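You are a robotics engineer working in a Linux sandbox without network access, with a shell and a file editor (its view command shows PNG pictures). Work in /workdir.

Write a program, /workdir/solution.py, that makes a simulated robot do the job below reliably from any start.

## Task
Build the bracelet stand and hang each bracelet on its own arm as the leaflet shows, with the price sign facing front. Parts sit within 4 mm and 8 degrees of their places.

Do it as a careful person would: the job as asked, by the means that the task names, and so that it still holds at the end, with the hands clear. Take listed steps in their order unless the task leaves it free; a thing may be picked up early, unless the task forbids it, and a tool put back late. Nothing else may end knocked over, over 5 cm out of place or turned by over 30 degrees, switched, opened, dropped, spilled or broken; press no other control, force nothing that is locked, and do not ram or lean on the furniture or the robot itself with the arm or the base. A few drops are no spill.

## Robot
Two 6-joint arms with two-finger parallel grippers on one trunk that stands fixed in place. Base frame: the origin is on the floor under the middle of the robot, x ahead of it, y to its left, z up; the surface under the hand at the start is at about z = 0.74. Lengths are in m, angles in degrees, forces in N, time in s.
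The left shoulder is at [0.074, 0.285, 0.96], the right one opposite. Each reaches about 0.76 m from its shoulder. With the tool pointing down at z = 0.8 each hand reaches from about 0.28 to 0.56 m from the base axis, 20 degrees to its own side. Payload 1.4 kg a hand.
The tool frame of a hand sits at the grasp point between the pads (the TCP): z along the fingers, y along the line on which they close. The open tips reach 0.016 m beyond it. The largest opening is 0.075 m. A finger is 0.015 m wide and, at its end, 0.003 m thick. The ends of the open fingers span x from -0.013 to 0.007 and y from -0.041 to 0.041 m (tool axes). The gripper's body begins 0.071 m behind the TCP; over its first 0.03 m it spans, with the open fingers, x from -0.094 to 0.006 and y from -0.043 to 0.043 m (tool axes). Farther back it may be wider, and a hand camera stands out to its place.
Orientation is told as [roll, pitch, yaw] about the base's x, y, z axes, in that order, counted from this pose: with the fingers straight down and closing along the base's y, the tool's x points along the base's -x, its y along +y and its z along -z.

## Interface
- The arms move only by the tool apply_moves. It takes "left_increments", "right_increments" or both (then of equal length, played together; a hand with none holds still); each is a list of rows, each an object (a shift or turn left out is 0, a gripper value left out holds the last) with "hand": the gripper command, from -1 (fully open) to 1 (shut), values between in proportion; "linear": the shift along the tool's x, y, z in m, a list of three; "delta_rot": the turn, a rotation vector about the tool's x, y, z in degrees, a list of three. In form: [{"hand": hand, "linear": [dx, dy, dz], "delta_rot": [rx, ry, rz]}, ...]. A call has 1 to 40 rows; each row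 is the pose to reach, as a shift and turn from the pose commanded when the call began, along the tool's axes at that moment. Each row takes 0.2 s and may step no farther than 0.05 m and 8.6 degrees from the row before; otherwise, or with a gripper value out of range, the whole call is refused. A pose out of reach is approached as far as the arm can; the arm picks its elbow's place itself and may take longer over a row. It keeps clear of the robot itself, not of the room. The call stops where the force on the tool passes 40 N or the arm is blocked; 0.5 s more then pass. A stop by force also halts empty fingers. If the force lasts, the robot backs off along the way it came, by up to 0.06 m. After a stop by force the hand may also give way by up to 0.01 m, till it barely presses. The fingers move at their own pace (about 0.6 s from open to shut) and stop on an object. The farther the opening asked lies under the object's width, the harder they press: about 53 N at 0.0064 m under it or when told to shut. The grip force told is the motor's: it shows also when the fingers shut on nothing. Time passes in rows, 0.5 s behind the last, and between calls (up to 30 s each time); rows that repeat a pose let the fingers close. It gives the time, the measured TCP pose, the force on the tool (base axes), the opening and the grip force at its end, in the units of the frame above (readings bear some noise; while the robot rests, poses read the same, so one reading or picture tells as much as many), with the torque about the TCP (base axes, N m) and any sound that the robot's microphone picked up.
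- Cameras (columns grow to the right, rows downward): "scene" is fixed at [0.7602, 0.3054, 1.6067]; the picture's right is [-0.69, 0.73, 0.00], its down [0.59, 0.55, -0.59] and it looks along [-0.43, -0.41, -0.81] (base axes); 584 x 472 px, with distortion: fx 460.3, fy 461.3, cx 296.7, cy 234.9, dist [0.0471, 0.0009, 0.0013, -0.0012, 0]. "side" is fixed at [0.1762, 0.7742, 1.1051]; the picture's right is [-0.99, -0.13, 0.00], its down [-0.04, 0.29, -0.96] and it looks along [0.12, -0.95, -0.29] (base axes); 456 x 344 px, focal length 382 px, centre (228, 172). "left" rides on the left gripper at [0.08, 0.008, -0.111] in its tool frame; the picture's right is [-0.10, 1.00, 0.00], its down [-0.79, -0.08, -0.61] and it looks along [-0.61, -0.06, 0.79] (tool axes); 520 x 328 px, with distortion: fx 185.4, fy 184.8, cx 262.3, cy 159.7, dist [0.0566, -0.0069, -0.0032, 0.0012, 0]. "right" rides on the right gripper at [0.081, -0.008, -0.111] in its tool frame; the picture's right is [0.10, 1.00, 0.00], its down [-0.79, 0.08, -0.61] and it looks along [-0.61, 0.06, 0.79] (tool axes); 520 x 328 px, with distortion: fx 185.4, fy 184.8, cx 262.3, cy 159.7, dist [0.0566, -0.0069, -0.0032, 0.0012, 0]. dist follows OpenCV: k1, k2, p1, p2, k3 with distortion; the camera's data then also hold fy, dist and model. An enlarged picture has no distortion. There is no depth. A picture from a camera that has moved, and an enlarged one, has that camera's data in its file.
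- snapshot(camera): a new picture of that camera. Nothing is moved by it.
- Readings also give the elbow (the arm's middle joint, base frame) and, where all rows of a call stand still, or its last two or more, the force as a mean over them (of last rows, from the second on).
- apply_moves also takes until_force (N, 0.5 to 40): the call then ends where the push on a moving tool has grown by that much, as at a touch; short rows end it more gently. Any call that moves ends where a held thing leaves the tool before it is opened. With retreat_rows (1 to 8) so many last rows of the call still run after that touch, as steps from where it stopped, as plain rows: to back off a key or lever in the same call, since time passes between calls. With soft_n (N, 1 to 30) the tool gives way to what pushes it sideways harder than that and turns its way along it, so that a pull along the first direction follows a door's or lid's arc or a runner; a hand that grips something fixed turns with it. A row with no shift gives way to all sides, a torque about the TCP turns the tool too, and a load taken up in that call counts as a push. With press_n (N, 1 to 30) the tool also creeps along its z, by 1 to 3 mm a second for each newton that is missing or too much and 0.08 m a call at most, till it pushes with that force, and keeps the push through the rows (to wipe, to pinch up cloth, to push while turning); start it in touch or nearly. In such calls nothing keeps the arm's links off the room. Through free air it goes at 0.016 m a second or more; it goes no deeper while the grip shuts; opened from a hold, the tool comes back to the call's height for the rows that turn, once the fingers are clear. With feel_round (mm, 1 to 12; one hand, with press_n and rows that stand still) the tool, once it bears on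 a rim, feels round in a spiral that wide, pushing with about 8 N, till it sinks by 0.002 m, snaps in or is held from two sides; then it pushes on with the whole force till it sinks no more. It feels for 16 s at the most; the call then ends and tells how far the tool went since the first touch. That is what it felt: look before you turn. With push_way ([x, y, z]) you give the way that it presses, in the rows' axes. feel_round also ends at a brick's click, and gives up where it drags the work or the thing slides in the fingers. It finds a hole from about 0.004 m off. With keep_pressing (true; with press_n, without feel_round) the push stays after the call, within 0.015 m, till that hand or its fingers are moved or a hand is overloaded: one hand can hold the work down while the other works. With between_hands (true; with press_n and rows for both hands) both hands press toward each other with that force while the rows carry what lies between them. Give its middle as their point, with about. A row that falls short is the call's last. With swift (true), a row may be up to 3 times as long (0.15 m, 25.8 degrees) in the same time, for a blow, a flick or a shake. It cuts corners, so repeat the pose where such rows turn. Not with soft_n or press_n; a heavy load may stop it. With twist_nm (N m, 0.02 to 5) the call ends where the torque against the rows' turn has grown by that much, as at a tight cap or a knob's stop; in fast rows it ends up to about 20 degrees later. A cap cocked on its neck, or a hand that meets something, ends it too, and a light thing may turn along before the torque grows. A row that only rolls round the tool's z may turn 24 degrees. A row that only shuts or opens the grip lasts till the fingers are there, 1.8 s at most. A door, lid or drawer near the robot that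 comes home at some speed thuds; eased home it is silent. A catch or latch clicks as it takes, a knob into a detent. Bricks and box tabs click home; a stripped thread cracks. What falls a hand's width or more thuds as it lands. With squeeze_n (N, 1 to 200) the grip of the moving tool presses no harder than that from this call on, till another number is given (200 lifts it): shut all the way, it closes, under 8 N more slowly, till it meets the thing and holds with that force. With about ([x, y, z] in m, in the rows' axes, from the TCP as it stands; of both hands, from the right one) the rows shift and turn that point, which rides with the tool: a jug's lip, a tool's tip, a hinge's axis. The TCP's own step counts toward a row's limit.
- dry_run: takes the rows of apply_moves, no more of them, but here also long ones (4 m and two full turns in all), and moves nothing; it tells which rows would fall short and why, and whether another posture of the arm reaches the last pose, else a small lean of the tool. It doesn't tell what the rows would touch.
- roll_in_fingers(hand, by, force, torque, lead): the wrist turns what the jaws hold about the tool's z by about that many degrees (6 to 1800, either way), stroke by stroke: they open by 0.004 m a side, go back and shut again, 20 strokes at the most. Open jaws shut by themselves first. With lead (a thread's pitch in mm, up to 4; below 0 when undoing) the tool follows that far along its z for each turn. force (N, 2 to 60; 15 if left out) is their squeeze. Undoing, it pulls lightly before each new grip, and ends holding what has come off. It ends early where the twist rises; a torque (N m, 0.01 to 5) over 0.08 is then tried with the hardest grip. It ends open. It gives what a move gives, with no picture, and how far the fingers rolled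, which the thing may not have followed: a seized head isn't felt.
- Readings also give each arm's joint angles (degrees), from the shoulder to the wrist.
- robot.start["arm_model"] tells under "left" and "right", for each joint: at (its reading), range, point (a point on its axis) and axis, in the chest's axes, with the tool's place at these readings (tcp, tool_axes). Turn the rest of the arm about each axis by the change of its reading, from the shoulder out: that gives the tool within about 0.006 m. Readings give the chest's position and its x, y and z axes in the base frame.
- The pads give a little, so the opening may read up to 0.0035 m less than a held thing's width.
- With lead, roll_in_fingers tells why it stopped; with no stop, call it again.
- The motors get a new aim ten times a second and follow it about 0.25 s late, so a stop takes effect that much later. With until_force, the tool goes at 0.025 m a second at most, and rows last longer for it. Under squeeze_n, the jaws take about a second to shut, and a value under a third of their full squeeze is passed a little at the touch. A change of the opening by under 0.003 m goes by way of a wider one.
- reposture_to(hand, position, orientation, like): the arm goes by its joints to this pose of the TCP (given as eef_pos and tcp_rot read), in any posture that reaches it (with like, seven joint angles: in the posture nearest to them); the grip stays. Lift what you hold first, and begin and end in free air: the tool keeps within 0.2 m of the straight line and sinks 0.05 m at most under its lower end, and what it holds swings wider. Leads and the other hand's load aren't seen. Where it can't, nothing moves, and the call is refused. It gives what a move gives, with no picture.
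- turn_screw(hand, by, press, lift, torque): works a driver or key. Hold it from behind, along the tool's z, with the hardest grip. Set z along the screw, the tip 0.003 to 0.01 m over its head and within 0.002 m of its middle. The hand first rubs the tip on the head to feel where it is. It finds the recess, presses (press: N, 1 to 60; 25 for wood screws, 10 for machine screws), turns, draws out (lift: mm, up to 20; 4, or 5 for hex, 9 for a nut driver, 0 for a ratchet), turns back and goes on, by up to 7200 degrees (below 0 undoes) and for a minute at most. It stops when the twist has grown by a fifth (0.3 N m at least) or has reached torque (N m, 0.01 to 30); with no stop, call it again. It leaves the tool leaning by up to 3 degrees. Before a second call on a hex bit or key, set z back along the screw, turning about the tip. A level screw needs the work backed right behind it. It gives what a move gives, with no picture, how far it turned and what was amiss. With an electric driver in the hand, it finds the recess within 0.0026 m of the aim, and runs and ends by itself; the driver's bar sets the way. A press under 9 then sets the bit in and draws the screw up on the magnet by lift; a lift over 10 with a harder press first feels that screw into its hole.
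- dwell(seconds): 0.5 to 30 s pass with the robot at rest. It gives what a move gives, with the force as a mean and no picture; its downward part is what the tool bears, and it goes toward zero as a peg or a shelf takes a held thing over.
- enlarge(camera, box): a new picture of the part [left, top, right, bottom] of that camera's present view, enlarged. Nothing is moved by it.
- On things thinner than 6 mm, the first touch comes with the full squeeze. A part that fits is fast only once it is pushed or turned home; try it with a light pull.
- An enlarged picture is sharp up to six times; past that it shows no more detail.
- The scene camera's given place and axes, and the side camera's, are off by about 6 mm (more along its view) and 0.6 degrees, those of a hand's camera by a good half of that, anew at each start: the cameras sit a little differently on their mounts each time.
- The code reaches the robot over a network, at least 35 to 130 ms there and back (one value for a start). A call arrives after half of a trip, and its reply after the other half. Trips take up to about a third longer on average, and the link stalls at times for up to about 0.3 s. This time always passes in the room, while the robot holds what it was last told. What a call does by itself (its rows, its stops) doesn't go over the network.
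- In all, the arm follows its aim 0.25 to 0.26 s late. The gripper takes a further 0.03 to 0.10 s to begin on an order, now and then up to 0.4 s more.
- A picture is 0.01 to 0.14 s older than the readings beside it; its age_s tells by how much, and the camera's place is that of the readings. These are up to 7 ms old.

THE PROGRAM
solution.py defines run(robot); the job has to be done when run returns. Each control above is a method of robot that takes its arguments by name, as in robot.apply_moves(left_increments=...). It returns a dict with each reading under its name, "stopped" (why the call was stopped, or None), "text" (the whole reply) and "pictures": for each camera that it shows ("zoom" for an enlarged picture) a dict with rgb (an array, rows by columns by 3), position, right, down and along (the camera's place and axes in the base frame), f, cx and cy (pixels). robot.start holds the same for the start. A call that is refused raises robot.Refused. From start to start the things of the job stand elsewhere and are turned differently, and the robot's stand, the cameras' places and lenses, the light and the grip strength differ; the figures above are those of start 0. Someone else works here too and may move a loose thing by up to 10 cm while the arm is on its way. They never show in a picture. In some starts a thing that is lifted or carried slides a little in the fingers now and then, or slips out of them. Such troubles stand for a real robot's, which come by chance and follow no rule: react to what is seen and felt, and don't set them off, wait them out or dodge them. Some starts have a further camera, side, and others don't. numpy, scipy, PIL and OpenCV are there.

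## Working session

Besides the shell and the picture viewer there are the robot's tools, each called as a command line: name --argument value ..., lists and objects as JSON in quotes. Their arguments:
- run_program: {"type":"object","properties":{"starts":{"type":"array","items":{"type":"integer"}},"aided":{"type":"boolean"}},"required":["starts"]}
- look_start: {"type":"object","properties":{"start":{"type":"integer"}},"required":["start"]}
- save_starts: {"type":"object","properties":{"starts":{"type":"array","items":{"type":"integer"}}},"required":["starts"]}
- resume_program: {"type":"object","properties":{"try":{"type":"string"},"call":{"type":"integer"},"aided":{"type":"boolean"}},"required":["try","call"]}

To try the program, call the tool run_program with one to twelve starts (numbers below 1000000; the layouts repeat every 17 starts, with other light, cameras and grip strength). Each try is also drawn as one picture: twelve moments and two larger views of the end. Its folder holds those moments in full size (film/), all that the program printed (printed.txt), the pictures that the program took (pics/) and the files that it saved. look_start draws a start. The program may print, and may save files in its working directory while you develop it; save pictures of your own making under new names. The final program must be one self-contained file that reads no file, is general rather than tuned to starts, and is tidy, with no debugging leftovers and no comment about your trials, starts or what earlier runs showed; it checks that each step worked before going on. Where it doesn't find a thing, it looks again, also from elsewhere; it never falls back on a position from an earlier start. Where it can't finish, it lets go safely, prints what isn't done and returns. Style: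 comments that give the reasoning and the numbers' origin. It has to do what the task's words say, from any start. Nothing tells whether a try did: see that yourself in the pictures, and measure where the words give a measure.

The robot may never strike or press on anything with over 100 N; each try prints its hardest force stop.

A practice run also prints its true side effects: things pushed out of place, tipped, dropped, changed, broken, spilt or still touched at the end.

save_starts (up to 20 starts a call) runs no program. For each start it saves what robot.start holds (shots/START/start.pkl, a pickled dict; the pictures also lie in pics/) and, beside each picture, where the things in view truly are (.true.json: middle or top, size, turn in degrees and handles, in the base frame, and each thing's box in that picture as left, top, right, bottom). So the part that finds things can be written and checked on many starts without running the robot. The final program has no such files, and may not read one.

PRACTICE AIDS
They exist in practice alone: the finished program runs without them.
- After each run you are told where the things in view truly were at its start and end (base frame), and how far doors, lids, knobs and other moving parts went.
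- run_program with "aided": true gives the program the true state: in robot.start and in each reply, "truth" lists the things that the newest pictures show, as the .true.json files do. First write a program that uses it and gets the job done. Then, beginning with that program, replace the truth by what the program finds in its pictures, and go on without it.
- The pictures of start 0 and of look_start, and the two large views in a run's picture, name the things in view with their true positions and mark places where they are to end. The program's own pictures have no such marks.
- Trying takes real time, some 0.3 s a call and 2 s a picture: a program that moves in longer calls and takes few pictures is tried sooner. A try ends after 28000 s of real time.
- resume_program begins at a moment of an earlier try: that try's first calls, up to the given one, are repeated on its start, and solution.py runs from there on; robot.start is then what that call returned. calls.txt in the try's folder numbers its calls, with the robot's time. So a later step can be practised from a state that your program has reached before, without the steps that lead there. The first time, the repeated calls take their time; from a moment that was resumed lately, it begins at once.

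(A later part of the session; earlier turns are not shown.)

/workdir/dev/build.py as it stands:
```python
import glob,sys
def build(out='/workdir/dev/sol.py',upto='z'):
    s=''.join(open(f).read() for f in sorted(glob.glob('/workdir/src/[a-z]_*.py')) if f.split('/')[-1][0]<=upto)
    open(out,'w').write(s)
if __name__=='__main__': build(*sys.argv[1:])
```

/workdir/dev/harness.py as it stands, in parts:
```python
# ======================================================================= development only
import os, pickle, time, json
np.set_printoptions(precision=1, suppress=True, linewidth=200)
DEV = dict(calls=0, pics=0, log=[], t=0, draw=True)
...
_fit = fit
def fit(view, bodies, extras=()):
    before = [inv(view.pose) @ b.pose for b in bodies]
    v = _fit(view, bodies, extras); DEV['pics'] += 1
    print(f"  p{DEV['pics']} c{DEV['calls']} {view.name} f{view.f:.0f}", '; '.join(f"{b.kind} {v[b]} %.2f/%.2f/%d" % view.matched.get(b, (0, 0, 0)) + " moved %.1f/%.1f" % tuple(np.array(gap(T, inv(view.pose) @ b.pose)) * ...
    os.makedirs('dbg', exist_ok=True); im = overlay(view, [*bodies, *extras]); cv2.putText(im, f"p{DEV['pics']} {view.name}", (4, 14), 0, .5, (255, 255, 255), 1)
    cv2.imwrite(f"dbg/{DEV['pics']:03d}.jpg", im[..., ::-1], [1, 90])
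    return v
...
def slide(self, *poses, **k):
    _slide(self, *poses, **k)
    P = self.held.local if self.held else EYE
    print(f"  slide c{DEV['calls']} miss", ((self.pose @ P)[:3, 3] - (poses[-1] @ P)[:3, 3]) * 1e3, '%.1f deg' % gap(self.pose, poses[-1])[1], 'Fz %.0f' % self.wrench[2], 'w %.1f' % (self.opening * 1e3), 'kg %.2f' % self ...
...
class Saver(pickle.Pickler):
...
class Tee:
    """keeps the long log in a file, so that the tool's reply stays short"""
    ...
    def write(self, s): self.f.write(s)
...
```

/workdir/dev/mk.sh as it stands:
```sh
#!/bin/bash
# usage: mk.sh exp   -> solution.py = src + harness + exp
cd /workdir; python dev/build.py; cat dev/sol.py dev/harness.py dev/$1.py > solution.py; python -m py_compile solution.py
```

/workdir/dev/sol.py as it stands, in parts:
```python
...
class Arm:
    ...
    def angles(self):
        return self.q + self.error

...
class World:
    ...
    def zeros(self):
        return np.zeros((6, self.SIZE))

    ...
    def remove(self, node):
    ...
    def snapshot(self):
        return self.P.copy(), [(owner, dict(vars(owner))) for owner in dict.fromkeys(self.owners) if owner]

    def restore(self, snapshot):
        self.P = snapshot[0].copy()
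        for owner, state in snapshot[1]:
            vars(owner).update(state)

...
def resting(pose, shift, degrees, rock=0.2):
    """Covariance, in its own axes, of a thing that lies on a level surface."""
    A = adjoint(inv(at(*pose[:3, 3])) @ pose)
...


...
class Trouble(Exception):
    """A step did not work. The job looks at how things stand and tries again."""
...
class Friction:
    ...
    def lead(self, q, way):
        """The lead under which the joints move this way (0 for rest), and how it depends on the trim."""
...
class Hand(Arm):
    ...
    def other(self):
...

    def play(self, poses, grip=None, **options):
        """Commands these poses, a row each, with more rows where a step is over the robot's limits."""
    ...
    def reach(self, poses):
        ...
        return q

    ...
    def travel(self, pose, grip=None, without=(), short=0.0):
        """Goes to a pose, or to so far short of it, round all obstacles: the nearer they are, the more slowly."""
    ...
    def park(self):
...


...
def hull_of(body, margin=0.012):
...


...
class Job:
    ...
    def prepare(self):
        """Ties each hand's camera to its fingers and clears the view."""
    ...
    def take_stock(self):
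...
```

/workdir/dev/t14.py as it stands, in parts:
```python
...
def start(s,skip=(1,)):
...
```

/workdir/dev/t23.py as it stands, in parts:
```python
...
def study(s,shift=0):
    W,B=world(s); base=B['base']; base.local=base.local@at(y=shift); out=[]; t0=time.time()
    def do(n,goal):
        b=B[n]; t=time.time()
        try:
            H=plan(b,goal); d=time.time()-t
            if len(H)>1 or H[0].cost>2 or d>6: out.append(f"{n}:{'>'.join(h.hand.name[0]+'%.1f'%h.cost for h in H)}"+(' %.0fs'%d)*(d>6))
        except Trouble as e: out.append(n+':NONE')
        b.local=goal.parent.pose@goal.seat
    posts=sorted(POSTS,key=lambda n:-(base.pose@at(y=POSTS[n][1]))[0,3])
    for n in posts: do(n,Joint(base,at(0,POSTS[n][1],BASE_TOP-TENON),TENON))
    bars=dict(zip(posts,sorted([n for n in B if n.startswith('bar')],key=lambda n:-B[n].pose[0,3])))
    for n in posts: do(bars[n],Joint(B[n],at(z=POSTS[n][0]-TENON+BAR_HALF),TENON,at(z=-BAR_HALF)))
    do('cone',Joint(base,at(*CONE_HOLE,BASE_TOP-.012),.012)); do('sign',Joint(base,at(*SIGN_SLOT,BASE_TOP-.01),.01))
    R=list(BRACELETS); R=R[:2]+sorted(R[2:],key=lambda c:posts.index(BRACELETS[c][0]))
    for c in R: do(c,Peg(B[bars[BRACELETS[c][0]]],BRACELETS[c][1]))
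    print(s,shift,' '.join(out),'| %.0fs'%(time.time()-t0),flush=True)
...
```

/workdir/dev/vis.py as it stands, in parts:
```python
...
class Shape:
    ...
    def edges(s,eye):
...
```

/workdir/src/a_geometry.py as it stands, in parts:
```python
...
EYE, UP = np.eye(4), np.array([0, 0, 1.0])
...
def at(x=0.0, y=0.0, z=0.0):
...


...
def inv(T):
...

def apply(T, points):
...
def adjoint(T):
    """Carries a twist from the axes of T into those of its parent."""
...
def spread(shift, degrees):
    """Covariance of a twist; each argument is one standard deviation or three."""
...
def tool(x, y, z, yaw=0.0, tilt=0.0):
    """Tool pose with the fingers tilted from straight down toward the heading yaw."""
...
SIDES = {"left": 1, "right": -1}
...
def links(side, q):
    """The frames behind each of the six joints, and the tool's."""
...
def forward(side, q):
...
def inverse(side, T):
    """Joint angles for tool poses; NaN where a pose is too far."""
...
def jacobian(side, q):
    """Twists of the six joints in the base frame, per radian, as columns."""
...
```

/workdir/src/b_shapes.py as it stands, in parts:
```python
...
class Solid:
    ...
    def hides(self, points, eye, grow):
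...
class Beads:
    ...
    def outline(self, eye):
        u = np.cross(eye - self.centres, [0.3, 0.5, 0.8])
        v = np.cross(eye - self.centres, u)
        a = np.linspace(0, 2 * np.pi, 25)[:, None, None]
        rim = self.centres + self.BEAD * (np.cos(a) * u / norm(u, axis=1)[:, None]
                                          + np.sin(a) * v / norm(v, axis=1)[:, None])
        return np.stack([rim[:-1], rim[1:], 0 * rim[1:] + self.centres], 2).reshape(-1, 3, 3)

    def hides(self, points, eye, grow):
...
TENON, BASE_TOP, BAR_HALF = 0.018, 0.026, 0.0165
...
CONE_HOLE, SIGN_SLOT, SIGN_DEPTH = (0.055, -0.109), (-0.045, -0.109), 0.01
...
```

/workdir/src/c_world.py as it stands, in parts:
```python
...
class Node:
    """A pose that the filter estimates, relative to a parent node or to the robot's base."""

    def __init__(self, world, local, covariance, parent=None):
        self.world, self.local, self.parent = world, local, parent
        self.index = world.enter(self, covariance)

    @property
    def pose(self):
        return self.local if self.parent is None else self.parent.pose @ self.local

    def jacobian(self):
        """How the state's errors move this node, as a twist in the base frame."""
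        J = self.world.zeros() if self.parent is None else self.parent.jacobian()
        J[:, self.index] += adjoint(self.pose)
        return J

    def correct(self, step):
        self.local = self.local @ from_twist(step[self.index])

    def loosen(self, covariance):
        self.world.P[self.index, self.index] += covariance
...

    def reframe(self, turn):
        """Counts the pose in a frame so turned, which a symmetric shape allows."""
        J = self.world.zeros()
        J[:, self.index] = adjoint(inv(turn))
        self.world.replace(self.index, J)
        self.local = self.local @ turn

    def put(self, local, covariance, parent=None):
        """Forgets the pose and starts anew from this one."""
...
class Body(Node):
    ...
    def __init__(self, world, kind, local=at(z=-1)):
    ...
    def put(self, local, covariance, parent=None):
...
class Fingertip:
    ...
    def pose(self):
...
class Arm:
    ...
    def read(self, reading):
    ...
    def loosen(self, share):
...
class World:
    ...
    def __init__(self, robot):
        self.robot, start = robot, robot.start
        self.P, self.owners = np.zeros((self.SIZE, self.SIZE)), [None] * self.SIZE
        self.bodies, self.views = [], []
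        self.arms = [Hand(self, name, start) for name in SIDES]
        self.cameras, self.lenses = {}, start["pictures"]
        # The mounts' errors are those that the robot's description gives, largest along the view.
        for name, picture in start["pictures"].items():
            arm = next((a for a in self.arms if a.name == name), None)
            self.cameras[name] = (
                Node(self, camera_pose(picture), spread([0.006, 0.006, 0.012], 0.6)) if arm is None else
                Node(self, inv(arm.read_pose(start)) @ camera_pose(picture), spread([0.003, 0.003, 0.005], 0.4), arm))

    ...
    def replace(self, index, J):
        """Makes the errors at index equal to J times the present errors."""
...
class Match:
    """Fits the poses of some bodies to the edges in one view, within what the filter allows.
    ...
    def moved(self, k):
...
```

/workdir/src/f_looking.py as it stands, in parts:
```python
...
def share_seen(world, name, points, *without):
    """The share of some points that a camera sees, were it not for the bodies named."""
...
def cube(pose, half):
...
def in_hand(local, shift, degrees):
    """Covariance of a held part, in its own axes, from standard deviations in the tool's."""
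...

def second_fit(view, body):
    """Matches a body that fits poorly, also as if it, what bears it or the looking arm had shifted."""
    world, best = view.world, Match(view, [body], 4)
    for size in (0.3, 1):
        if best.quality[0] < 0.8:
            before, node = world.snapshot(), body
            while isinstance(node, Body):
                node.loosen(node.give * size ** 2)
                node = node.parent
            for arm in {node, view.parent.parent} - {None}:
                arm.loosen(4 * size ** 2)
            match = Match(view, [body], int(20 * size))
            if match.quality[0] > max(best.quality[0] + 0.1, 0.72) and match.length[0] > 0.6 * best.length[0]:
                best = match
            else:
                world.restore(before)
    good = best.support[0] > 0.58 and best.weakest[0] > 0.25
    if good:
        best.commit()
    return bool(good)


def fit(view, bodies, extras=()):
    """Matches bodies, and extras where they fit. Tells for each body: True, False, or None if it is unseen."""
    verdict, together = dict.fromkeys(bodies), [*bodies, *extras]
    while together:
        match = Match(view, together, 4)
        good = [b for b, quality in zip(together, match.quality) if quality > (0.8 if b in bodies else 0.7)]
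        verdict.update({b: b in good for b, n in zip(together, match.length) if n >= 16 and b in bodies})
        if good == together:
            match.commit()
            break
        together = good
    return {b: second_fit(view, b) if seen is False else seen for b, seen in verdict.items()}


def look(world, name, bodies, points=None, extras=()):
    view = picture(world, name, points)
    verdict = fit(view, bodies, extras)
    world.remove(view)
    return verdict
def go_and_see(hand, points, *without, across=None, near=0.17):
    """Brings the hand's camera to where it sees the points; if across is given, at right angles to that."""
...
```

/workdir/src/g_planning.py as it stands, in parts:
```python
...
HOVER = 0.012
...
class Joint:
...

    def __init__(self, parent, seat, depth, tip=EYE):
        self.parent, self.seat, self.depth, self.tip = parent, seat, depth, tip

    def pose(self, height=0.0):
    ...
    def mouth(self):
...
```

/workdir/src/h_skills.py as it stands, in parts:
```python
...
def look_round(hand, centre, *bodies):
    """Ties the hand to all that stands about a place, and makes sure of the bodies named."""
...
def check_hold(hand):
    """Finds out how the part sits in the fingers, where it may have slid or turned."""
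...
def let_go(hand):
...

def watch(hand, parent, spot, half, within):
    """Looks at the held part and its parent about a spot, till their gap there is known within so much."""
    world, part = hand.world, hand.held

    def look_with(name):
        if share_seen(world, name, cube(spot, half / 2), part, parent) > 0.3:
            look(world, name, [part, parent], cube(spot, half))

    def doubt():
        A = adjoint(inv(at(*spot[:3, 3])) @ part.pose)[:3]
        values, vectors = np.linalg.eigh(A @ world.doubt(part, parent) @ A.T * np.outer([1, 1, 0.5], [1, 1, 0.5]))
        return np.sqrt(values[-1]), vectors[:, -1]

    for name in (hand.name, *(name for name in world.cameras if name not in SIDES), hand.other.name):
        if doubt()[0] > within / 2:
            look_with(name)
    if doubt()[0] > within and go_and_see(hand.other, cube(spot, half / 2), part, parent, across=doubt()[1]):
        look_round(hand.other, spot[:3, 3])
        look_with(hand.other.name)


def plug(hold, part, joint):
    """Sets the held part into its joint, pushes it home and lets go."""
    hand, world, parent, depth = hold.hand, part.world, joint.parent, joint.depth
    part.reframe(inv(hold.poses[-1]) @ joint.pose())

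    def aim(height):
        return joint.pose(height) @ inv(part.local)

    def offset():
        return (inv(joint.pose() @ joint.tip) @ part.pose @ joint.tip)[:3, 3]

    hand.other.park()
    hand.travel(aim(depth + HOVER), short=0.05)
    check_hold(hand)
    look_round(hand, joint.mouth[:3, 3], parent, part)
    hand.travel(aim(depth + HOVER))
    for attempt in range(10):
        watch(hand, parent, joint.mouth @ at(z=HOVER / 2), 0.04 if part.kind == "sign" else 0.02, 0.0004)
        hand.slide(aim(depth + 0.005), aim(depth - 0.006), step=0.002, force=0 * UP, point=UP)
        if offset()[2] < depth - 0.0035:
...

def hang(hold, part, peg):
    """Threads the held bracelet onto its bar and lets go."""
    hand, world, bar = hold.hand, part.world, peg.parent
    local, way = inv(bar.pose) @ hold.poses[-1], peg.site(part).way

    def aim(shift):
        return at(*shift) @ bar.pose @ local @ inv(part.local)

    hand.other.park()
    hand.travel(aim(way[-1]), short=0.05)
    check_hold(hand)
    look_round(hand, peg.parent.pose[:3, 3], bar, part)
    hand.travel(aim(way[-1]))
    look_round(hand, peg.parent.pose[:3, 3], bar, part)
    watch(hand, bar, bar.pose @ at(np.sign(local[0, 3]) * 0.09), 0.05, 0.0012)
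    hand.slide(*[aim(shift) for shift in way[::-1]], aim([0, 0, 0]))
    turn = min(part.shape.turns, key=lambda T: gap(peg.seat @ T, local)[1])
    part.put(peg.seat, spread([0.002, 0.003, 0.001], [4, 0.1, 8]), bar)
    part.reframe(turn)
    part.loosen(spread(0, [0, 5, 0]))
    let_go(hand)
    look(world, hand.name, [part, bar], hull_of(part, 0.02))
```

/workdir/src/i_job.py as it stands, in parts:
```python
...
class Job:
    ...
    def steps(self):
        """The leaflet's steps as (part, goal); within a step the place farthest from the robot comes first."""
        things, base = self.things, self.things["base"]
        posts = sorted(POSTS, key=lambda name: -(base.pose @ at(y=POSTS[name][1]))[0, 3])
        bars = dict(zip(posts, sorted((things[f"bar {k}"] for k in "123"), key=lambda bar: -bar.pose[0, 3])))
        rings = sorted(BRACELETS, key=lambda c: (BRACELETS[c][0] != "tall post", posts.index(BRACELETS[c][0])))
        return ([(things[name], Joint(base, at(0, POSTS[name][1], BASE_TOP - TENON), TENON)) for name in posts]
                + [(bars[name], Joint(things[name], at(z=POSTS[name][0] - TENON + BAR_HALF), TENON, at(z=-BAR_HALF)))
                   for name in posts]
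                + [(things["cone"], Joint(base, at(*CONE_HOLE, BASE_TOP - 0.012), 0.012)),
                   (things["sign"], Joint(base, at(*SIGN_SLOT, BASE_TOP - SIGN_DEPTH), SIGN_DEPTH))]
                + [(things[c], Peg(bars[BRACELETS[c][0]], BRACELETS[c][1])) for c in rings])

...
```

```bash
cd /workdir; python - <<'E'
import re
def sub(f,a,b,n=1):
    s=open(f).read(); assert s.count(a)>=1,(f,a); open(f,'w').write(s.replace(a,b) if n==0 else s.replace(a,b,n))
sub('src/b_shapes.py','''        return np.stack([rim[:-1], rim[1:], 0 * rim[1:] + self.centres], 2).reshape(-1, 3, 3)
''','''        edges = np.stack([rim[:-1], rim[1:], 0 * rim[1:] + self.centres], 2).reshape(-1, 3, 3)
        # One bead hardly shows against another.
        return edges[~self.hides(2 * edges[:, 0] - eye, eye, -0.0002)]
''')
sub('src/c_world.py','''        for name, picture in start["pictures"].items():
            arm = next((a for a in self.arms if a.name == name), None)
''','''        for name, arm in zip((*SIDES, "scene"), (*self.arms, None)):
            picture = start["pictures"][name]
''')
sub('src/c_world.py','''        self.bodies, self.views = [], []
''','''        self.bodies, self.views = [], []
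''')
sub('src/f_looking.py','''def fit(view, bodies, extras=()):
    """Matches bodies, and extras where they fit. Tells for each body: True, False, or None if it is unseen."""
''','''def fit(view, bodies, extras=(), shifted=True):
    """Matches bodies, and extras where they fit. Tells for each body: True, False, or None if it is unseen."""
''')
sub('src/f_looking.py','''    return {b: second_fit(view, b) if seen is False else seen for b, seen in verdict.items()}


def look(world, name, bodies, points=None, extras=()):
    view = picture(world, name, points)
    verdict = fit(view, bodies, extras)
''','''    return {b: second_fit(view, b, shifted) if seen is False else seen for b, seen in verdict.items()}


def look(world, name, bodies, points=None, extras=(), shifted=True):
    view = picture(world, name, points)
    verdict = fit(view, bodies, extras, shifted)
''')
sub('src/f_looking.py','''def second_fit(view, body):
    """Matches a body that fits poorly, also as if it, what bears it or the looking arm had shifted."""
    world, best = view.world, Match(view, [body], 4)
    for size in (0.3, 1):
''','''def second_fit(view, body, shifted):
    """Matches a body that fits poorly; if shifted, also as if it, what bears it or the looking arm had moved."""
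    world, best = view.world, Match(view, [body], 4)
    for size in (0.3, 1) * shifted:
''')
s=open('src/h_skills.py').read()
a=s.index('def watch('); b=s.index('def hang(')
s=s[:a]+'''def watch(hand, parent, spot, half, within):
    """Looks at the held part and its parent about a spot, till their gap there is known within so much."""
    world, part, stand = hand.world, hand.held, parent.root
    # Any touch may have nudged the stand, bent the arm or turned the part between the pads.
    part.loosen(in_hand(part.local, [0.0007, 0.0001, 0.0007], [0.1, 0.5, 0.1]))
    stand.loosen(resting(stand.pose, 0.001, 0.3, 0.01))
    hand.loosen(0.3)

    def look_with(name):
        if share_seen(world, name, cube(spot, half / 2), part, parent) > 0.3:
            look(world, name, [part, parent], cube(spot, half), shifted=False)

    def doubt():
        A = adjoint(inv(at(*spot[:3, 3])) @ part.pose)[:3]
        values, vectors = np.linalg.eigh(A @ world.doubt(part, parent) @ A.T * np.outer([1, 1, 0.5], [1, 1, 0.5]))
        return np.sqrt(values[-1]), vectors[:, -1]

    if False in look(world, hand.name, [part, parent], cube(spot, half), shifted=False).values():
        check_hold(hand)
        look_round(hand, spot[:3, 3], parent)
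        look_with(hand.name)
    for name in (hand.other.name, "scene"):
        if doubt()[0] > within * 0.7:
            look_with(name)
    for _ in range(2):
        if doubt()[0] > within and go_and_see(hand.other, cube(spot, half / 2), part, parent, across=doubt()[1]):
            look_round(hand.other, spot[:3, 3])
            look_with(hand.other.name)
    print("   doubt %.2f" % (doubt()[0] * 1e3))


def plug(hold, part, joint):
    """Sets the held part into its joint, pushes it home and lets go."""
    hand, world, parent, depth = hold.hand, part.world, joint.parent, joint.depth
    part.reframe(inv(hold.poses[-1]) @ joint.pose())

    def aim(height, shift=(0, 0)):
        return joint.pose(height) @ at(*shift) @ inv(part.local)

    def offset():
        return (inv(joint.pose() @ joint.tip) @ part.pose @ joint.tip)[:3, 3]

    def measure(height):
        watch(hand, parent, joint.mouth @ at(z=height), 0.04 if part.kind == "sign" else 0.02, 0.0005)
        print("   offset", offset() * 1e3)

    def push(height, newtons):
        hand.slide(aim(height, offset()[:2]), step=0.002, force=-newtons * UP, point=joint.mouth[:3, 3])
        print("   pushed", newtons, offset() * 1e3)

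    hand.other.park()
    hand.travel(aim(depth + HOVER), short=0.05)
    check_hold(hand)
    look_round(hand, joint.mouth[:3, 3], parent, part)
    # The soft wrist lets a blocked part skid away from it but not toward it, so the aim is a little short.
    strut = apply(inv(joint.mouth), [links(hand.side, hand.reach(aim(depth)))[4][:3, 3]])[0]
    short = joint.lead_in / 2 * np.clip(5 * strut[:2] / max(strut[2], 0.01), -1, 1)
    print("   strut", strut * 1e3, short * 1e3)
    shift = short
    hand.travel(aim(depth + HOVER, shift))
    for attempt in range(12):
        measure(HOVER / 2)
        hand.slide(aim(depth + 0.005, shift), aim(depth - 0.005, shift), step=0.002, force=0 * UP, point=UP)
        if offset()[2] > depth - 0.003:
            push(offset()[2], 4)
        if offset()[2] < depth - 0.003:
            push(-0.001, 0)
            for newtons in (4, 8):
                if offset()[2] > 0.001:
                    push(-0.001, newtons)
        measure(0)
        if offset()[2] < 0.003:
            break
        if offset()[2] > depth - 0.003:
            shift = shift - 0.6 * np.clip(offset()[:2] - short, -0.002, 0.002)
        hand.slide(aim(depth + 0.003, offset()[:2]), aim(depth + HOVER, shift))
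    else:
        raise Trouble(f"the {part.kind} does not enter its joint")
    part.put(joint.seat, spread([0.0003, 0.0003, 0.001], 0.7), parent)
    let_go(hand)
    look_round(hand, joint.mouth[:3, 3], part, parent)


'''+s[b:]
open('src/h_skills.py','w').write(s)
sub('src/c_world.py','''    def reframe(self, turn):
        super().reframe(turn)
''','''    @property
    def root(self):
        return self.parent.root if isinstance(self.parent, Body) else self

    def reframe(self, turn):
        super().reframe(turn)
''')
sub('src/g_planning.py','''    def __init__(self, parent, seat, depth, tip=EYE):
        self.parent, self.seat, self.depth, self.tip = parent, seat, depth, tip
''','''    def __init__(self, parent, seat, depth, lead_in, tip=EYE):
        self.parent, self.seat, self.depth, self.lead_in, self.tip = parent, seat, depth, lead_in, tip
''')
sub('src/i_job.py','BASE_TOP - TENON), TENON))','BASE_TOP - TENON), TENON, 0.0015))')
sub('src/i_job.py','TENON, at(z=-BAR_HALF)))','TENON, 0.0015, at(z=-BAR_HALF)))')
sub('src/i_job.py','BASE_TOP - 0.012), 0.012)','BASE_TOP - 0.012), 0.012, 0.001)')
sub('src/i_job.py','SIGN_DEPTH), SIGN_DEPTH))','SIGN_DEPTH), SIGN_DEPTH, 0.0005))')
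sub('dev/harness.py','def fit(view, bodies, extras=()):','def fit(view, bodies, extras=(), shifted=True):')
sub('dev/harness.py','''    v = _fit(view, bodies, extras); DEV['pics'] += 1
''','''    state = io.BytesIO(); Saver(state).dump((view, bodies, extras, shifted))
    v = _fit(view, bodies, extras, shifted); DEV['pics'] += 1
    os.makedirs('dbg', exist_ok=True)
    if False in v.values(): open(f"dbg/{DEV['pics']:03d}.pk", 'wb').write(zlib.compress(state.getvalue(), 1))
''')
sub('dev/harness.py','import os, pickle, time, json','import os, pickle, time, json, io, zlib')
sub('dev/t23.py','TENON),TENON))','TENON),TENON,0))'); sub('dev/t23.py','TENON,at(z=-BAR','TENON,0,at(z=-BAR'); sub('dev/t23.py','.012),.012)','.012),.012,0)'); sub('dev/t23.py','.01),.01)','.01),.01,0)')
E
df -h /workdir | tail -1; du -sh runs; bash dev/mk.sh exp3
```

```text
/dev/vda        252G  2.5G   79G   4% /
836M	runs
```

run_program --starts '[4,9,2]'

```text
start 4: the program ran to its end; ended at 1028 s after 483 calls; force stops 0; side effects: none; picture: runs/022_start4/film.png
truly, at the start (base frame, m): stand base middle [0.373, -0.04, 0.753], turned -98.0 degrees; short post middle [0.592, -0.12, 0.785], turned 94.0 degrees; linen bracelet bar middle [0.423, 0.193, 0.756], turned -88.0 degrees; medium post middle [0.553, -0.271, 0.818], turned -103.0 degrees; linen bracelet bar middle [0.492, 0.222, 0.756], turned -82.0 degrees; tall post middle [0.521, -0.407, 0.846], turned -103.0 degrees; linen bracelet bar middle [0.591, 0.087, 0.756], turned -88.0 degrees; red stone bracelet middle [0.336, -0.367, 0.786], turned -68.0 degrees; orange stone bracelet middle [0.319, 0.223, 0.786], turned -70.0 degrees; green stone bracelet middle [0.3, 0.275, 0.786], turned -70.0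 degrees; black stone bracelet middle [0.294, -0.265, 0.786], turned -68.0 degrees; blue stone bracelet middle [0.315, -0.316, 0.786], turned -68.0 degrees; pink stone bracelet middle [0.338, 0.169, 0.786], turned -70.0 degrees; bracelet price sign middle [0.48, -0.284, 0.779], turned -103.0 degrees; ring cone middle [0.64, -0.279, 0.776], turned 77.0 degrees; bracelet holder middle [0.319, 0.222, 0.754], turned -70.0 degrees
truly, at the end (base frame, m): stand base middle [0.373, -0.04, 0.753], turned -98.0 degrees; short post middle [0.328, -0.033, 0.793], turned 81.0 degrees; linen bracelet bar middle [0.328, -0.033, 0.836], turned -98.0 degrees; medium post middle [0.402, -0.046, 0.82], turned -98.0 degrees; linen bracelet bar middle [0.402, -0.047, 0.891], turned -98.0 degrees; tall post middle [0.477, -0.055, 0.848], turned -99.0 degrees; linen bracelet bar middle [0.477, -0.055, 0.946], turned -100.0 degrees; red stone bracelet middle [0.336, -0.367, 0.786], turned -68.0 degrees; orange stone bracelet middle [0.32, 0.219, 0.786], turned -69.0 degrees; green stone bracelet middle [0.3, 0.27, 0.786], turned -69.0 degrees; black stone bracelet middle [0.394, -0.103, 0.877], turned -100.0 degrees; blue stone bracelet middle [0.485, -0.005, 0.934], turned -99.0 degrees; pink stone bracelet middle [0.467, -0.112, 0.934], turned -97.0 degrees; bracelet price sign middle [0.273, 0.021, 0.781], turned -98.0 degrees; ring cone middle [0.258, -0.079, 0.79], turned 114.0 degrees; bracelet holder middle [0.315, -0.317, 0.754], turned -68.0 degrees
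{'pink': 0.79, 'black': 0.8, 'orange': 0.79}
DONE tall post 83 [ 0.   0.  -0.6 -0.3  0.2  0.2]
DONE medium post 42 [-0.   0.1 -0.4  0.5  0.3  0. ]
DONE short post 28 [-0.   0.  -0.1  0.2  0.2 -0. ]
DONE bar 42 [-0.  -0.  -0.5  0.  -0.1  0.7]
DONE bar 56 [-0.  -0.1 -0.3 -0.  -0.1  0.1]
DONE bar 44 [-0.1  0.2 -0.2 -0.1 -0.4  0.1]
DONE cone 29 [ 0.   0.1  0.1 -0.2  0.  -0. ]
DONE sign 54 [-0.   0.1 -0.  -0.2 -0.  -0. ]
DONE pink 24 [   0.5   -1.9    0.1   71.4    0.5 -163.8]
DONE blue 24 [ -1.   -1.3  -0.1 -78.9   0.8 161.6]
TROUBLE right arm: right hand out of reach, approached as far as the arm can

start 9: the program ran to its end; ended at 524 s after 247 calls; force stops 0; side effects: none; picture: runs/022_start9/film.png
truly, at the start (base frame, m): stand base middle [0.388, -0.011, 0.753], turned -79.0 degrees; short post middle [0.426, -0.277, 0.785], turned 124.0 degrees; linen bracelet bar middle [0.426, 0.267, 0.756], turned -93.0 degrees; medium post middle [0.604, -0.212, 0.818], turned -108.0 degrees; linen bracelet bar middle [0.497, 0.271, 0.756], turned -101.0 degrees; tall post middle [0.561, -0.345, 0.846], turned -108.0 degrees; linen bracelet bar middle [0.591, 0.128, 0.756], turned 79.0 degrees; red stone bracelet middle [0.307, -0.32, 0.786], turned -69.0 degrees; orange stone bracelet middle [0.331, 0.227, 0.786], turned -96.0 degrees; green stone bracelet middle [0.337, 0.282, 0.786], turned -96.0 degrees; black stone bracelet middle [0.267, -0.217, 0.786], turned -69.0 degrees; blue stone bracelet middle [0.287, -0.269, 0.786], turned -69.0 degrees; pink stone bracelet middle [0.325, 0.17, 0.786], turned -96.0 degrees; bracelet price sign middle [0.53, -0.219, 0.779], turned -108.0 degrees; ring cone middle [0.394, -0.374, 0.776],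 turned -26.0 degrees; bracelet holder middle [0.331, 0.226, 0.754], turned -96.0 degrees
truly, at the end (base frame, m): stand base middle [0.388, -0.011, 0.753], turned -79.0 degrees; short post middle [0.344, -0.019, 0.793], turned -169.0 degrees; linen bracelet bar middle [0.508, 0.247, 0.756], turned -93.0 degrees; medium post middle [0.418, -0.005, 0.82], turned -79.0 degrees; linen bracelet bar middle [0.418, -0.005, 0.891], turned -79.0 degrees; tall post middle [0.491, 0.01, 0.848], turned -79.0 degrees; linen bracelet bar middle [0.491, 0.01, 0.946], turned 102.0 degrees; red stone bracelet middle [0.307, -0.32, 0.786], turned -69.0 degrees; orange stone bracelet middle [0.331, 0.227, 0.786], turned -96.0 degrees; green stone bracelet middle [0.337, 0.282, 0.786], turned -96.0 degrees; black stone bracelet middle [0.267, -0.217, 0.786], turned -69.0 degrees; blue stone bracelet middle [0.287, -0.269, 0.786], turned -69.0 degrees; pink stone bracelet middle [0.325, 0.17, 0.786], turned -96.0 degrees; bracelet price sign middle [0.53, -0.219, 0.779], turned -108.0 degrees; ring cone middle [0.394, -0.374, 0.776], turned -26.0 degrees; bracelet holder middle [0.288, -0.27, 0.754], turned -69.0 degrees
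{'carton': 0.59, 'blue': 0.73, 'cone': 0.0}
DONE tall post 32 [ 0.   0.  -0.3 -0.4  0.   0.2]
DONE medium post 68 [ 0.   0.  -0.2 -0.1  0.1 -0. ]
DONE short post 36 [-0.  -0.  -0.5  0.3  0.3 -0.2]
DONE bar 32 [-0.  -0.1 -0.5  0.2 -0.1  0.5]
DONE bar 37 [ 0.  -0.  -0.2  0.  -0.1  0.5]
TROUBLE the bar is not in its place

start 2: the program ran to its end; ended at 357 s after 158 calls; force stops 0; side effects: none; picture: runs/022_start2/film.png
truly, at the start (base frame, m): stand base middle [0.311, -0.024, 0.753], turned -90.0 degrees; short post middle [0.347, -0.238, 0.785], turned -173.0 degrees; linen bracelet bar middle [0.398, 0.225, 0.756], turned -86.0 degrees; medium post middle [0.522, -0.231, 0.818], turned -93.0 degrees; linen bracelet bar middle [0.539, 0.028, 0.756], turned 93.0 degrees; tall post middle [0.514, -0.371, 0.846], turned -93.0 degrees; linen bracelet bar middle [0.471, 0.207, 0.756], turned 96.0 degrees; red stone bracelet middle [0.236, -0.369, 0.786], turned -78.0 degrees; orange stone bracelet middle [0.246, 0.222, 0.786], turned -89.0 degrees; green stone bracelet middle [0.245, 0.277, 0.786], turned -89.0 degrees; black stone bracelet middle [0.212, -0.262, 0.786], turned -78.0 degrees; blue stone bracelet middle [0.224, -0.315, 0.786], turned -78.0 degrees; pink stone bracelet middle [0.247, 0.165, 0.786], turned -89.0 degrees; bracelet price sign middle [0.452, -0.257, 0.779], turned -93.0 degrees; ring cone middle [0.596, -0.202, 0.776], turned 135.0 degrees; bracelet holder middle [0.246, 0.221, 0.754], turned -89.0 degrees
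truly, at the end (base frame, m): stand base middle [0.311, -0.024, 0.753], turned -90.0 degrees; short post middle [0.266, -0.024, 0.793], turned 180.0 degrees; linen bracelet bar middle [0.398, 0.225, 0.756], turned -86.0 degrees; medium post middle [0.341, -0.024, 0.82], turned -90.0 degrees; linen bracelet bar middle [0.539, 0.028, 0.756], turned 93.0 degrees; tall post middle [0.416, -0.025, 0.848], turned -90.0 degrees; linen bracelet bar middle [0.471, 0.207, 0.756], turned 96.0 degrees; red stone bracelet middle [0.236, -0.369, 0.786], turned -78.0 degrees; orange stone bracelet middle [0.246, 0.222, 0.786], turned -89.0 degrees; green stone bracelet middle [0.245, 0.277, 0.786], turned -89.0 degrees; black stone bracelet middle [0.212, -0.262, 0.786], turned -78.0 degrees; blue stone bracelet middle [0.224, -0.315, 0.786], turned -78.0 degrees; pink stone bracelet middle [0.247, 0.165, 0.786], turned -89.0 degrees; bracelet price sign middle [0.452, -0.257, 0.779], turned -93.0 degrees; ring cone middle [0.596, -0.202, 0.776], turned 135.0 degrees; bracelet holder middle [0.224, -0.317, 0.754], turned -78.0 degrees
{'black': 0.8, 'orange': 0.74, 'cone': 0.73}
DONE tall post 56 [ 0.  -0.  -0.2  0.2  0.1  0.1]
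DONE medium post 29 [ 0.  -0.  -0.1  0.2  0.1 -0. ]
TROUBLE the base is not in its place
```

```bash
cd /workdir; for s in 4 9 2; do echo == $s; grep -v "^  p[0-9]\|checkpoint\|^pick\|doubt" runs/022_start$s/log.txt | awk '/^plug/{p=1} /^DONE/{p=0} p' | cut -c1-100 | sed 's/ deg//; s/ w [0-9.]* kg.*//; s/  */ /g' | tr '\n' '|' | sed 's/|plug/\nplug/g; s/ slide c//g; s/ miss//g; s/go_and_see[^|]*/GS/g'; echo; done
```

```text
== 4
plug c45 t120 cpu10 right cost 0.0 at [ 66.9 1. 133.9] tall post| strut [ -1.4 -41.9 317.2] [-0. -0.5]| offset [ 1. -1.5 29.7]|52 [ 1.2 -1.1 4.9] 0.7 Fz 3|53 [0.2 1.2 0.4] 0.2 Fz 1| pushed 4 [-0.3 0.9 18.3]| offset [ 1.2 -1.9 21. ]|56 [-0.4 1.3 -1.9] 0.2 Fz 0| offset [-1.6 -2. 26.8]|59 [2.7 0.1 5.9] 0.7 Fz 4|60 [ 0.4 -0.4 0.3] 0.1 Fz 1| pushed 4 [-0.9 3.4 19.3]|GS| offset [ 0.4 1.6 22.4]|66 [2.3 0.9 1.4] 0.4 Fz -0|GS|GS| offset [-1.6 2.2 34. ]|76 [ 3. 1.2 11. ] 0.8 Fz 5|77 [0.4 0.7 0.8] 0.2 Fz 1| pushed 4 [-3.3 2.2 24.8]|GS|GS| offset [-3.6 1.8 27.1]|87 [-0.1 0.3 -0.1] 0.1 Fz -0| offset [-2.3 -5. 27.5]|91 [10.1 -1.3 9.7] 1.9 Fz 4|92 [0.9 0.1 0.6] 0.2 Fz 0| pushed 4 [-0.1 8.9 23.3]| offset [ 2.9 -7.6 19.2]|98 [-1.7 4.2 -0.6] 0.9 Fz -1| offset [-3.4 -3.7 28.6]|101 [-0.3 -0.4 5. ] 0.5 Fz 3|102 [ 0.6 -0. 0.3] 0.1 Fz 2| pushed 4 [-0.6 -0.5 18.4]| offset [-1.6 -1.1 18.7]|105 [-0.7 0.1 0.3] 0.1 Fz -0| offset [-0.8 -1.1 30.7]|108 [-0. 0.5 0.5] 0.2 Fz -2|109 [ 0. -0.2 1.8] 0.4 Fz 1| pushed 0 [-0.3 -0.5 0.8]|GS| offset [-0.4 1.5 0.7]|117 [-0.4 -1.2 -3.8] 0.4 Fz -0 w 37.4 
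plug c129 t260 cpu21 right cost 0.0 at [64.1 0.6 87.8] medium post| strut [ -1.4 -72.5 266.5] [-0. -0.8]| offset [-5. 3.9 38.4]|137 [0.5 0.7 5.2] 0.4 Fz 2|138 [-0.2 0.1 -0.1] 0.1 Fz 1| pushed 4 [-0.8 -0.6 18.1]| offset [ 0.2 -1.4 17.9]|141 [ 0.3 0.3 -0.6] 0.4 Fz -1| offset [ 0.8 -0.4 29.9]|144 [2.2 2.5 7.8] 0.5 Fz 5|145 [0.6 1.3 0.2] 0.4 Fz -0| pushed 4 [-4.3 1.8 20.9]| offset [-4.6 1.7 17.9]|148 [-0.1 0.2 -0.4] 0.2 Fz -0| offset [ 2.3 -1.9 28.9]|151 [ 0.4 -0.5 -0. ] 0.2 Fz 0|152 [0.1 0. 0.4] 0.1 Fz 1| pushed 0 [ 1.5 -1. -0.6]|GS| offset [-0.2 0.6 0.6]|159 [ 0.6 0.9 -0.2] 0.3 Fz -0 w 37.2 
plug c171 t344 cpu23 right cost 0.0 at [27.2 -0.1 53.6] short post| strut [ 0.5 -55.6 224.4] [ 0. -0.8]| offset [-0.7 -0.1 31.7]|179 [ 0.9 -0.5 0.5] 0.3 Fz 0|180 [0.2 0.7 0.8] 0.2 Fz 2| pushed 0 [-0.4 0.3 -0.2]|GS| offset [-0.4 0.7 -0.4]|187 [0.5 2. 1.6] 0.2 Fz -1 w 37.2 
plug c200 t413 cpu25 left cost 0.2 at [-61.3 0.3 34.4] bar| strut [-88.8 -51. 190.2] [-0.8 -0.8]|GS| offset [ 1.4 0.7 27.1]|210 [ 1.7 -0.6 4.9] 1.0 Fz -0|211 [-0.2 -1.3 0. ] 0.7 Fz 0| pushed 4 [ 1.1 1.1 18. ]| offset [-2. 2.2 18.2]|215 [ 1. -0.3 1.2] 0.2 Fz 0| offset [ 2.3 -2.1 31.3]|219 [ 0.2 -0.3 -0.3] 0.1 Fz -1|220 [1.2 0.4 1.6] 0.4 Fz 0| pushed 0 [-0.3 -0.5 0.6]|GS| offset [-0.5 0.7 0.6]|229 [-0.3 -0.9 1.1] 0.1 Fz 0 w 43.8 
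plug c241 t494 cpu27 left cost 0.2 at [35.4 -0.5 4.9] bar| strut [ 33.2 -37.7 198.4] [ 0.6 -0.7]|GS| offset [-0.4 1. 30.9]|252 [ 0.8 -0.1 5. ] 0.6 Fz 0|253 [-0.7 0.2 0.3] 0.1 Fz 0| pushed 4 [ 0.6 -0.5 18.3]|GS| offset [ 0.9 -1.2 19.2]|261 [0.2 1.3 1.3] 0.1 Fz -2| offset [-1.5 -0.4 31.1]|265 [-0.3 -0.9 6. ] 0.6 Fz 2|266 [-0.3 -0.6 -0.1] 0.2 Fz 0| pushed 4 [ 2.1 -0.8 18.9]| offset [ 3. -1.6 18.5]|270 [-0.6 0.2 0.9] 0.3 Fz -0| offset [-2.1 0.4 31.3]|274 [ 0.5 -0.2 2.9] 0.4 Fz -1|275 [-1.7 0. -6.5] 0.9 Fz -1| pushed 4 [-0.5 -1.3 9.4]|276 [0.8 0.1 1.7] 0.3 Fz -0| pushed 0 [-0.7 -0.4 0.7]|GS| offset [-0.2 -0.5 0.4]|285 [ 0.3 -0.7 2.2] 0.4 Fz 0 w 43.8 
plug c297 t602 cpu33 left cost 0.1 at [42.4 0.4 7.8] bar| strut [ 73.1 -28.8 194.1] [ 0.8 -0.6]|GS| offset [-0. -2.3 29.2]|307 [1.4 0.7 5.5] 1.1 Fz 3|308 [-1.2 -0.5 -1.1] 0.5 Fz -1| pushed 4 [ 0.4 -0.2 17.4]| offset [-0.9 -0.2 17.2]|312 [-0.9 1.1 -3.6] 0.4 Fz -1| offset [ 0.7 -3.1 26.8]|316 [ 0.8 -0.6 3.7] 0.6 Fz 2|317 [-1.5 1.8 -5.9] 0.8 Fz -1| pushed 4 [ 0.6 -1.8 10.8]|318 [ 0.2 -0.1 1.7] 0.3 Fz -1| pushed 0 [ 0.7 -1.5 0.7]|GS|GS| offset [ 0.9 -0.7 2.5]|329 [ 0.7 -0.1 1.4] 0.2 Fz -0 w 43.8 
plug c343 t697 cpu36 right cost 0.2 at [32.7 0.6 47. ] cone| strut [ 72.4 -22.5 213.7] [ 0.5 -0.3]|GS| offset [-1.1 -2.2 25.5]|353 [-0.7 1.8 0.7] 0.6 Fz -0|354 [0.2 0.1 0.7] 0.6 Fz -1| pushed 0 [-1.3 -1. -0.3]| offset [0.3 0.6 0.1]|358 [-0.9 -0.3 -0.8] 0.2 Fz -1 w 31.5 
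plug c371 t770 cpu38 right cost 0.4 at [20. -0.4 41.3] sign| strut [-18.5 1.2 216.8] [-0.1 0. ]| offset [ 1.4 -0.9 22.4]|379 [-0.1 -0.5 5.9] 0.2 Fz 4|380 [-0.2 -0.6 -0.3] 0.2 Fz -0| pushed 4 [ 1. -0.2 10.5]| offset [0.7 0. 9.8]|383 [-0.6 0.9 -0.1] 0.2 Fz 0| offset [-1. -2.7 22.7]|386 [-0. 0.3 6. ] 0.1 Fz 5|387 [-0.5 -0.3 -1.2] 0.2 Fz -1| pushed 4 [-0.6 -0.5 9.8]| offset [0.7 1. 9.1]|390 [ 0.6 -1.4 -0.1] 0.3 Fz -0| offset [-0. 0.5 22.9]|393 [-0.3 0.4 6.3] 0.4 Fz 4|394 [-0.8 -0.3 0. ] 0.1 Fz 0| pushed 4 [-1. -1.8 11.2]| offset [-1.2 -1.8 10.7]|397 [-1.5 0.6 -0.6] 0.4 Fz -1| offset [-0.8 -0.7 22.2]|400 [-0.4 0.2 -0. ] 0.2 Fz -1|401 [ 0.3 -0.3 2.5] 0.2 Fz 2| pushed 0 [-0.3 0.3 1.5]|402 [0.3 0.4 2.3] 0.3 Fz 3| pushed 4 [-0.8 0.5 1.3]|403 [0.6 0.4 1.9] 0.3 Fz 3| pushed 8 [-1.3 1. 0.9]|GS| >> 406 apply_moves ["left hand out of reach, approached as far as the arm can: row 25 (row 25: the| >> 407 apply_moves ["left hand out of reach, approached as far as the arm can: row 1 (row 1: the a| offset [-0.8 1.2 0.2]|412 [-0.5 -1. 0.9] 0.3 Fz 0 w 16.1 |
== 9
plug c45 t122 cpu10 right cost 0.1 at [ 67.1 1.6 135. ] tall post| strut [ -1.7 -40.5 319.4] [-0. -0.5]| offset [-0.1 0.2 30.1]|53 [ 0.6 -0.4 4.6] 0.2 Fz 1|54 [ 0.2 -0.5 0.2] 0.2 Fz 1| pushed 4 [ 1. 0.1 17.8]| offset [ 2.3 -1.4 18.3]|57 [1.1 0.1 0.2] 0.3 Fz -1| offset [-0.3 0.5 29.5]|60 [-0.2 0.6 3.6] 0.2 Fz -0|61 [ 0. -1.4 -8.9] 0.8 Fz -0| pushed 4 [-0.4 -0.2 7.7]|62 [-0.2 -0.1 0.4] 0.3 Fz -1| pushed 0 [-0.3 -0.4 -0.6]| offset [-0.4 0.6 1.3]|66 [-0. -0.2 -1.2] 0.3 Fz 1 w 37.3 
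plug c77 t180 cpu12 right cost 0.0 at [59.7 0.5 70.2] medium post| strut [ -0.6 -89.6 242.5] [-0. -0.8]|GS| offset [ 0.3 0.6 33.3]|89 [2.5 1.9 5.7] 0.7 Fz 0|90 [0.1 0.8 0.3] 0.2 Fz 1| pushed 4 [-2.2 2.2 19. ]| offset [-2. 1.4 18.4]|93 [-0.8 0.6 0.2] 0.2 Fz -1| offset [ 0.7 -3.7 29.8]|96 [1.2 0.5 4.3] 0.3 Fz 3|97 [-0.4 0.5 -0.4] 0.4 Fz -1| pushed 4 [ 0.4 -1.1 16.9]| offset [ 0.3 0.3 17.3]|100 [ 0.4 0.4 -0.1] 0.3 Fz -1| offset [-1.4 -3.4 30. ]|103 [1.9 2. 5.1] 0.6 Fz 1|104 [-0.2 0.7 -0.4] 0.3 Fz -0| pushed 4 [-1.4 -0.5 17.7]| offset [ 0.7 0.2 17.2]|107 [ 0.3 -0.9 -0.4] 0.3 Fz 1| offset [-1.9 -4.1 30. ]|110 [2. 1.2 4.9] 0.5 Fz 1|111 [0.5 0.5 0.5] 0.1 Fz -0| pushed 4 [-0.7 -0.4 18.4]|GS| offset [ 0.9 0.6 16.4]|118 [0.1 1.7 1.1] 0.3 Fz -0| offset [-1.6 -4. 33.4]|121 [2.3 1.8 3.7] 0.6 Fz 3|122 [-0.1 0.3 -3.1] 0.5 Fz -0| pushed 4 [-1.6 -1.5 13.6]|123 [ 0.6 -0.7 1.7] 0.3 Fz -1| pushed 0 [-0.7 -1. 0.7]|GS|GS| offset [-0.6 0.8 1.4]|134 [0.1 0.1 0.6] 0.4 Fz -0 w 37.0 
plug c146 t302 cpu16 right cost 0.0 at [30.4 1.2 55. ] short post| strut [ -2.9 -59.6 225.7] [-0. -0.8]| offset [-0. -0.4 31.6]|154 [0.2 1.2 4.8] 0.4 Fz 2|155 [-0.3 -0.1 -0.7] 0.3 Fz -1| pushed 4 [-1.1 -0.7 17.1]|GS| offset [ 0. -0.1 17.4]|161 [-0.2 0. -0.2] 0.3 Fz -0| offset [ 0.9 -0.7 30.3]|164 [0.5 0.1 0.4] 0.3 Fz -0|165 [ 0.8 -0.5 1.9] 0.5 Fz 1| pushed 0 [0.6 0.1 0.9]| offset [-0.3 -0.1 0.6]|170 [-1. -0.5 -0. ] 0.3 Fz -0 w 37.0 
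plug c183 t376 cpu18 left cost 0.0 at [-32.9 0.2 27.6] bar| strut [-70.9 -53.6 189.1] [-0.8 -0.8]|GS| offset [ 0.8 -0.4 27.2]|194 [ 1.7 -1.8 5. ] 0.9 Fz -0|195 [-2.2 2.8 -7.5] 1.5 Fz -2| pushed 4 [-1.9 -1.1 10.4]|196 [ 0.4 -1.5 2. ] 0.3 Fz -0| pushed 0 [-0.3 -1. 1.1]|197 [ 1.4 -0.6 1.3] 0.3 Fz 0| pushed 4 [0.7 0.3 0.3]| offset [0.2 0.2 1.4]|202 [-0.1 -1.9 1.9] 0.5 Fz -1 w 43.7 
plug c215 t444 cpu19 left cost 0.3 at [33.2 0. 0.1] bar| strut [ 13. -28. 197.3] [ 0.2 -0.5]|GS| offset [ 0.7 0.3 29.2]|226 [-0.2 -0.7 1.7] 0.3 Fz -2|227 [ 0.2 -0.2 1.6] 0.2 Fz 1| pushed 0 [ 1.1 -0.7 0.6]|GS|GS| offset [0.5 0.4 1.1]|239 [-0.4 -0.6 0.1] 0.4 Fz -0 w 43.7 |
== 2
plug c45 t121 cpu9 right cost 0.0 at [ 71.7 0.1 142.5] tall post| strut [ -0.3 -41.9 327.2] [-0. -0.5]| offset [-3.2 -0.7 32. ]|52 [0.2 0.8 5.5] 0.5 Fz 3|53 [-0.2 0.2 -0.1] 0.1 Fz -0| pushed 4 [-1. -0.5 18.4]| offset [-0.7 -1.4 18.7]|56 [ 0.3 0. -0.3] 0.3 Fz -1| offset [-0.7 -1. 29.6]|59 [0.7 0.6 5.5] 0.2 Fz 3|60 [0.6 0.4 0.3] 0.0 Fz -0| pushed 4 [-0.6 1.3 18.8]| offset [ 0.5 2.7 18.4]|63 [0.5 0.5 0.8] 0.3 Fz -1| offset [-2.2 -2.9 31.5]|66 [1.3 1.2 5.9] 0.5 Fz 4|67 [0.4 0.3 0.2] 0.1 Fz -0| pushed 4 [-1.4 0.6 19.1]| offset [ 0.2 2.8 18.7]|70 [-0.4 -1.1 -0.8] 0.4 Fz -1| offset [-0.7 -4.9 30.1]|73 [2. 0.4 6.1] 0.3 Fz 4|74 [-1.1 1.1 -3.9] 0.6 Fz -1| pushed 4 [-1.6 -1.5 15.2]| offset [-0.4 0.3 14.2]|77 [ 0.1 -1.1 -0.1] 0.4 Fz -0| offset [ 0.3 -3.3 31. ]|80 [ 0.6 0.6 -0.7] 0.3 Fz -1|81 [ 0.7 -0.1 2.9] 0.1 Fz 2| pushed 0 [-0.5 -1.1 2. ]|82 [1.1 0.4 2.7] 0.3 Fz 3| pushed 4 [-1. 0. 1.7]|83 [0.2 0.5 2.6] 0.2 Fz 2| pushed 8 [-1.5 0.2 1.6]|GS| offset [-0.2 1.1 0.4]|90 [ 0.1 -0.1 0.3] 0.2 Fz 1 w 37.3 
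plug c102 t226 cpu12 right cost 0.0 at [65.4 0.2 87.1] medium post| strut [ -0.5 -76.5 265.4] [-0. -0.8]| offset [ 0.6 -1.5 31.1]|109 [ 0.3 -0.5 0.1] 0.2 Fz -0|110 [0.5 0.3 2.1] 0.1 Fz 2| pushed 0 [0.2 0.1 1.1]|111 [0.4 0.6 1.9] 0.2 Fz 3| pushed 4 [-0.4 0.5 0.9]|GS| offset [-0.4 0.8 0.5]|119 [ 0.6 -0.7 -0.6] 0.4 Fz -0 w 37.1 
plug c132 t294 cpu14 right cost 0.2 at [23.9 -0.5 58.1] short post| strut [ 1.4 -31.1 232.5] [ 0. -0.5]|GS| offset [-1.2 1.7 31.7]|143 [0.8 0.9 0.6] 0.4 Fz 0|144 [-0.5 1.1 2.2] 0.3 Fz 2| pushed 0 [-1.9 -0.2 1.2]|145 [0.9 0.4 1.8] 0.3 Fz 2| pushed 4 [-2.4 0.7 0.8]|GS| offset [-0.4 0.4 1.2]|153 [-1. 0.1 -0.3] 0.3 Fz 0 w 37.1 |TROUBLE the base is not in its place|
```

```bash
cd /workdir; cat > dev/exp6.py <<'E'
def run(robot):
    DEV['robot']=robot; sys.stdout=Tee()
    job=Job(robot); job.prepare(); job.take_stock(); W=job.world; base=job.things['base']; h=job.hands[1]; rec=[]
    c=base.pose[:3,3]
    def shot(tag,j):
        v=picture(W,h.name,hull_of(base,0.0))
        snap=W.snapshot(); v.loosen(spread(0.003,0.5)); m=Match(v,[base],6); T=m.moved(0)
        H=m.H; W.restore(snap); W.remove(v)
        cam=inv(W.cameras[h.name].pose)@v.pose
        rec.append(dict(tag=tag,j=j,q=h.q.copy(),cmd=inverse(h.side,h.command),T=cam@T,H=H,s=m.score,J=adjoint(inv(base.pose))@jacobian(h.side,h.angles),wrench=h.wrench,angles=h.angles.copy(),rest=h.friction.lead(h.q,np.zeros(6))[0]))
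        pickle.dump(rec,open('rec.pkl','wb'))
    def go(j,way,by,share=1):
        e=np.eye(6)[j]; rest=h.friction.lead(h.q,0*e)[0]; l=h.friction.lead(h.q,way*e)[0]
        h.play(forward(h.side,np.array([h.q+rest+share*(l-rest)+e*way*by*k for k in (0,.5,1,1,1)])))
    def ease(): h.play(forward(h.side,np.array([h.q+h.friction.lead(h.q,np.zeros(6))[0]]*2)))
    for pose in (tool(c[0]-.03,c[1]-.03,.90,30,0),tool(c[0]-.09,c[1]-.07,.90,35,28)):
        h.travel(pose); look_round(h,c,base); look(W,h.name,[base],hull_of(base))
        for j in range(6):
            go(j,1,1.5); shot('+on',j); ease(); shot('+ease',j)
            go(j,-1,0,.6); shot('-part',j)
            for k in range(3):
                go(j,-1,.2); ease(); shot('-small',j)
            go(j,-1,1.); shot('-on',j); ease(); shot('-ease',j)
E
bash dev/mk.sh exp6
```

```text
(no output)
```

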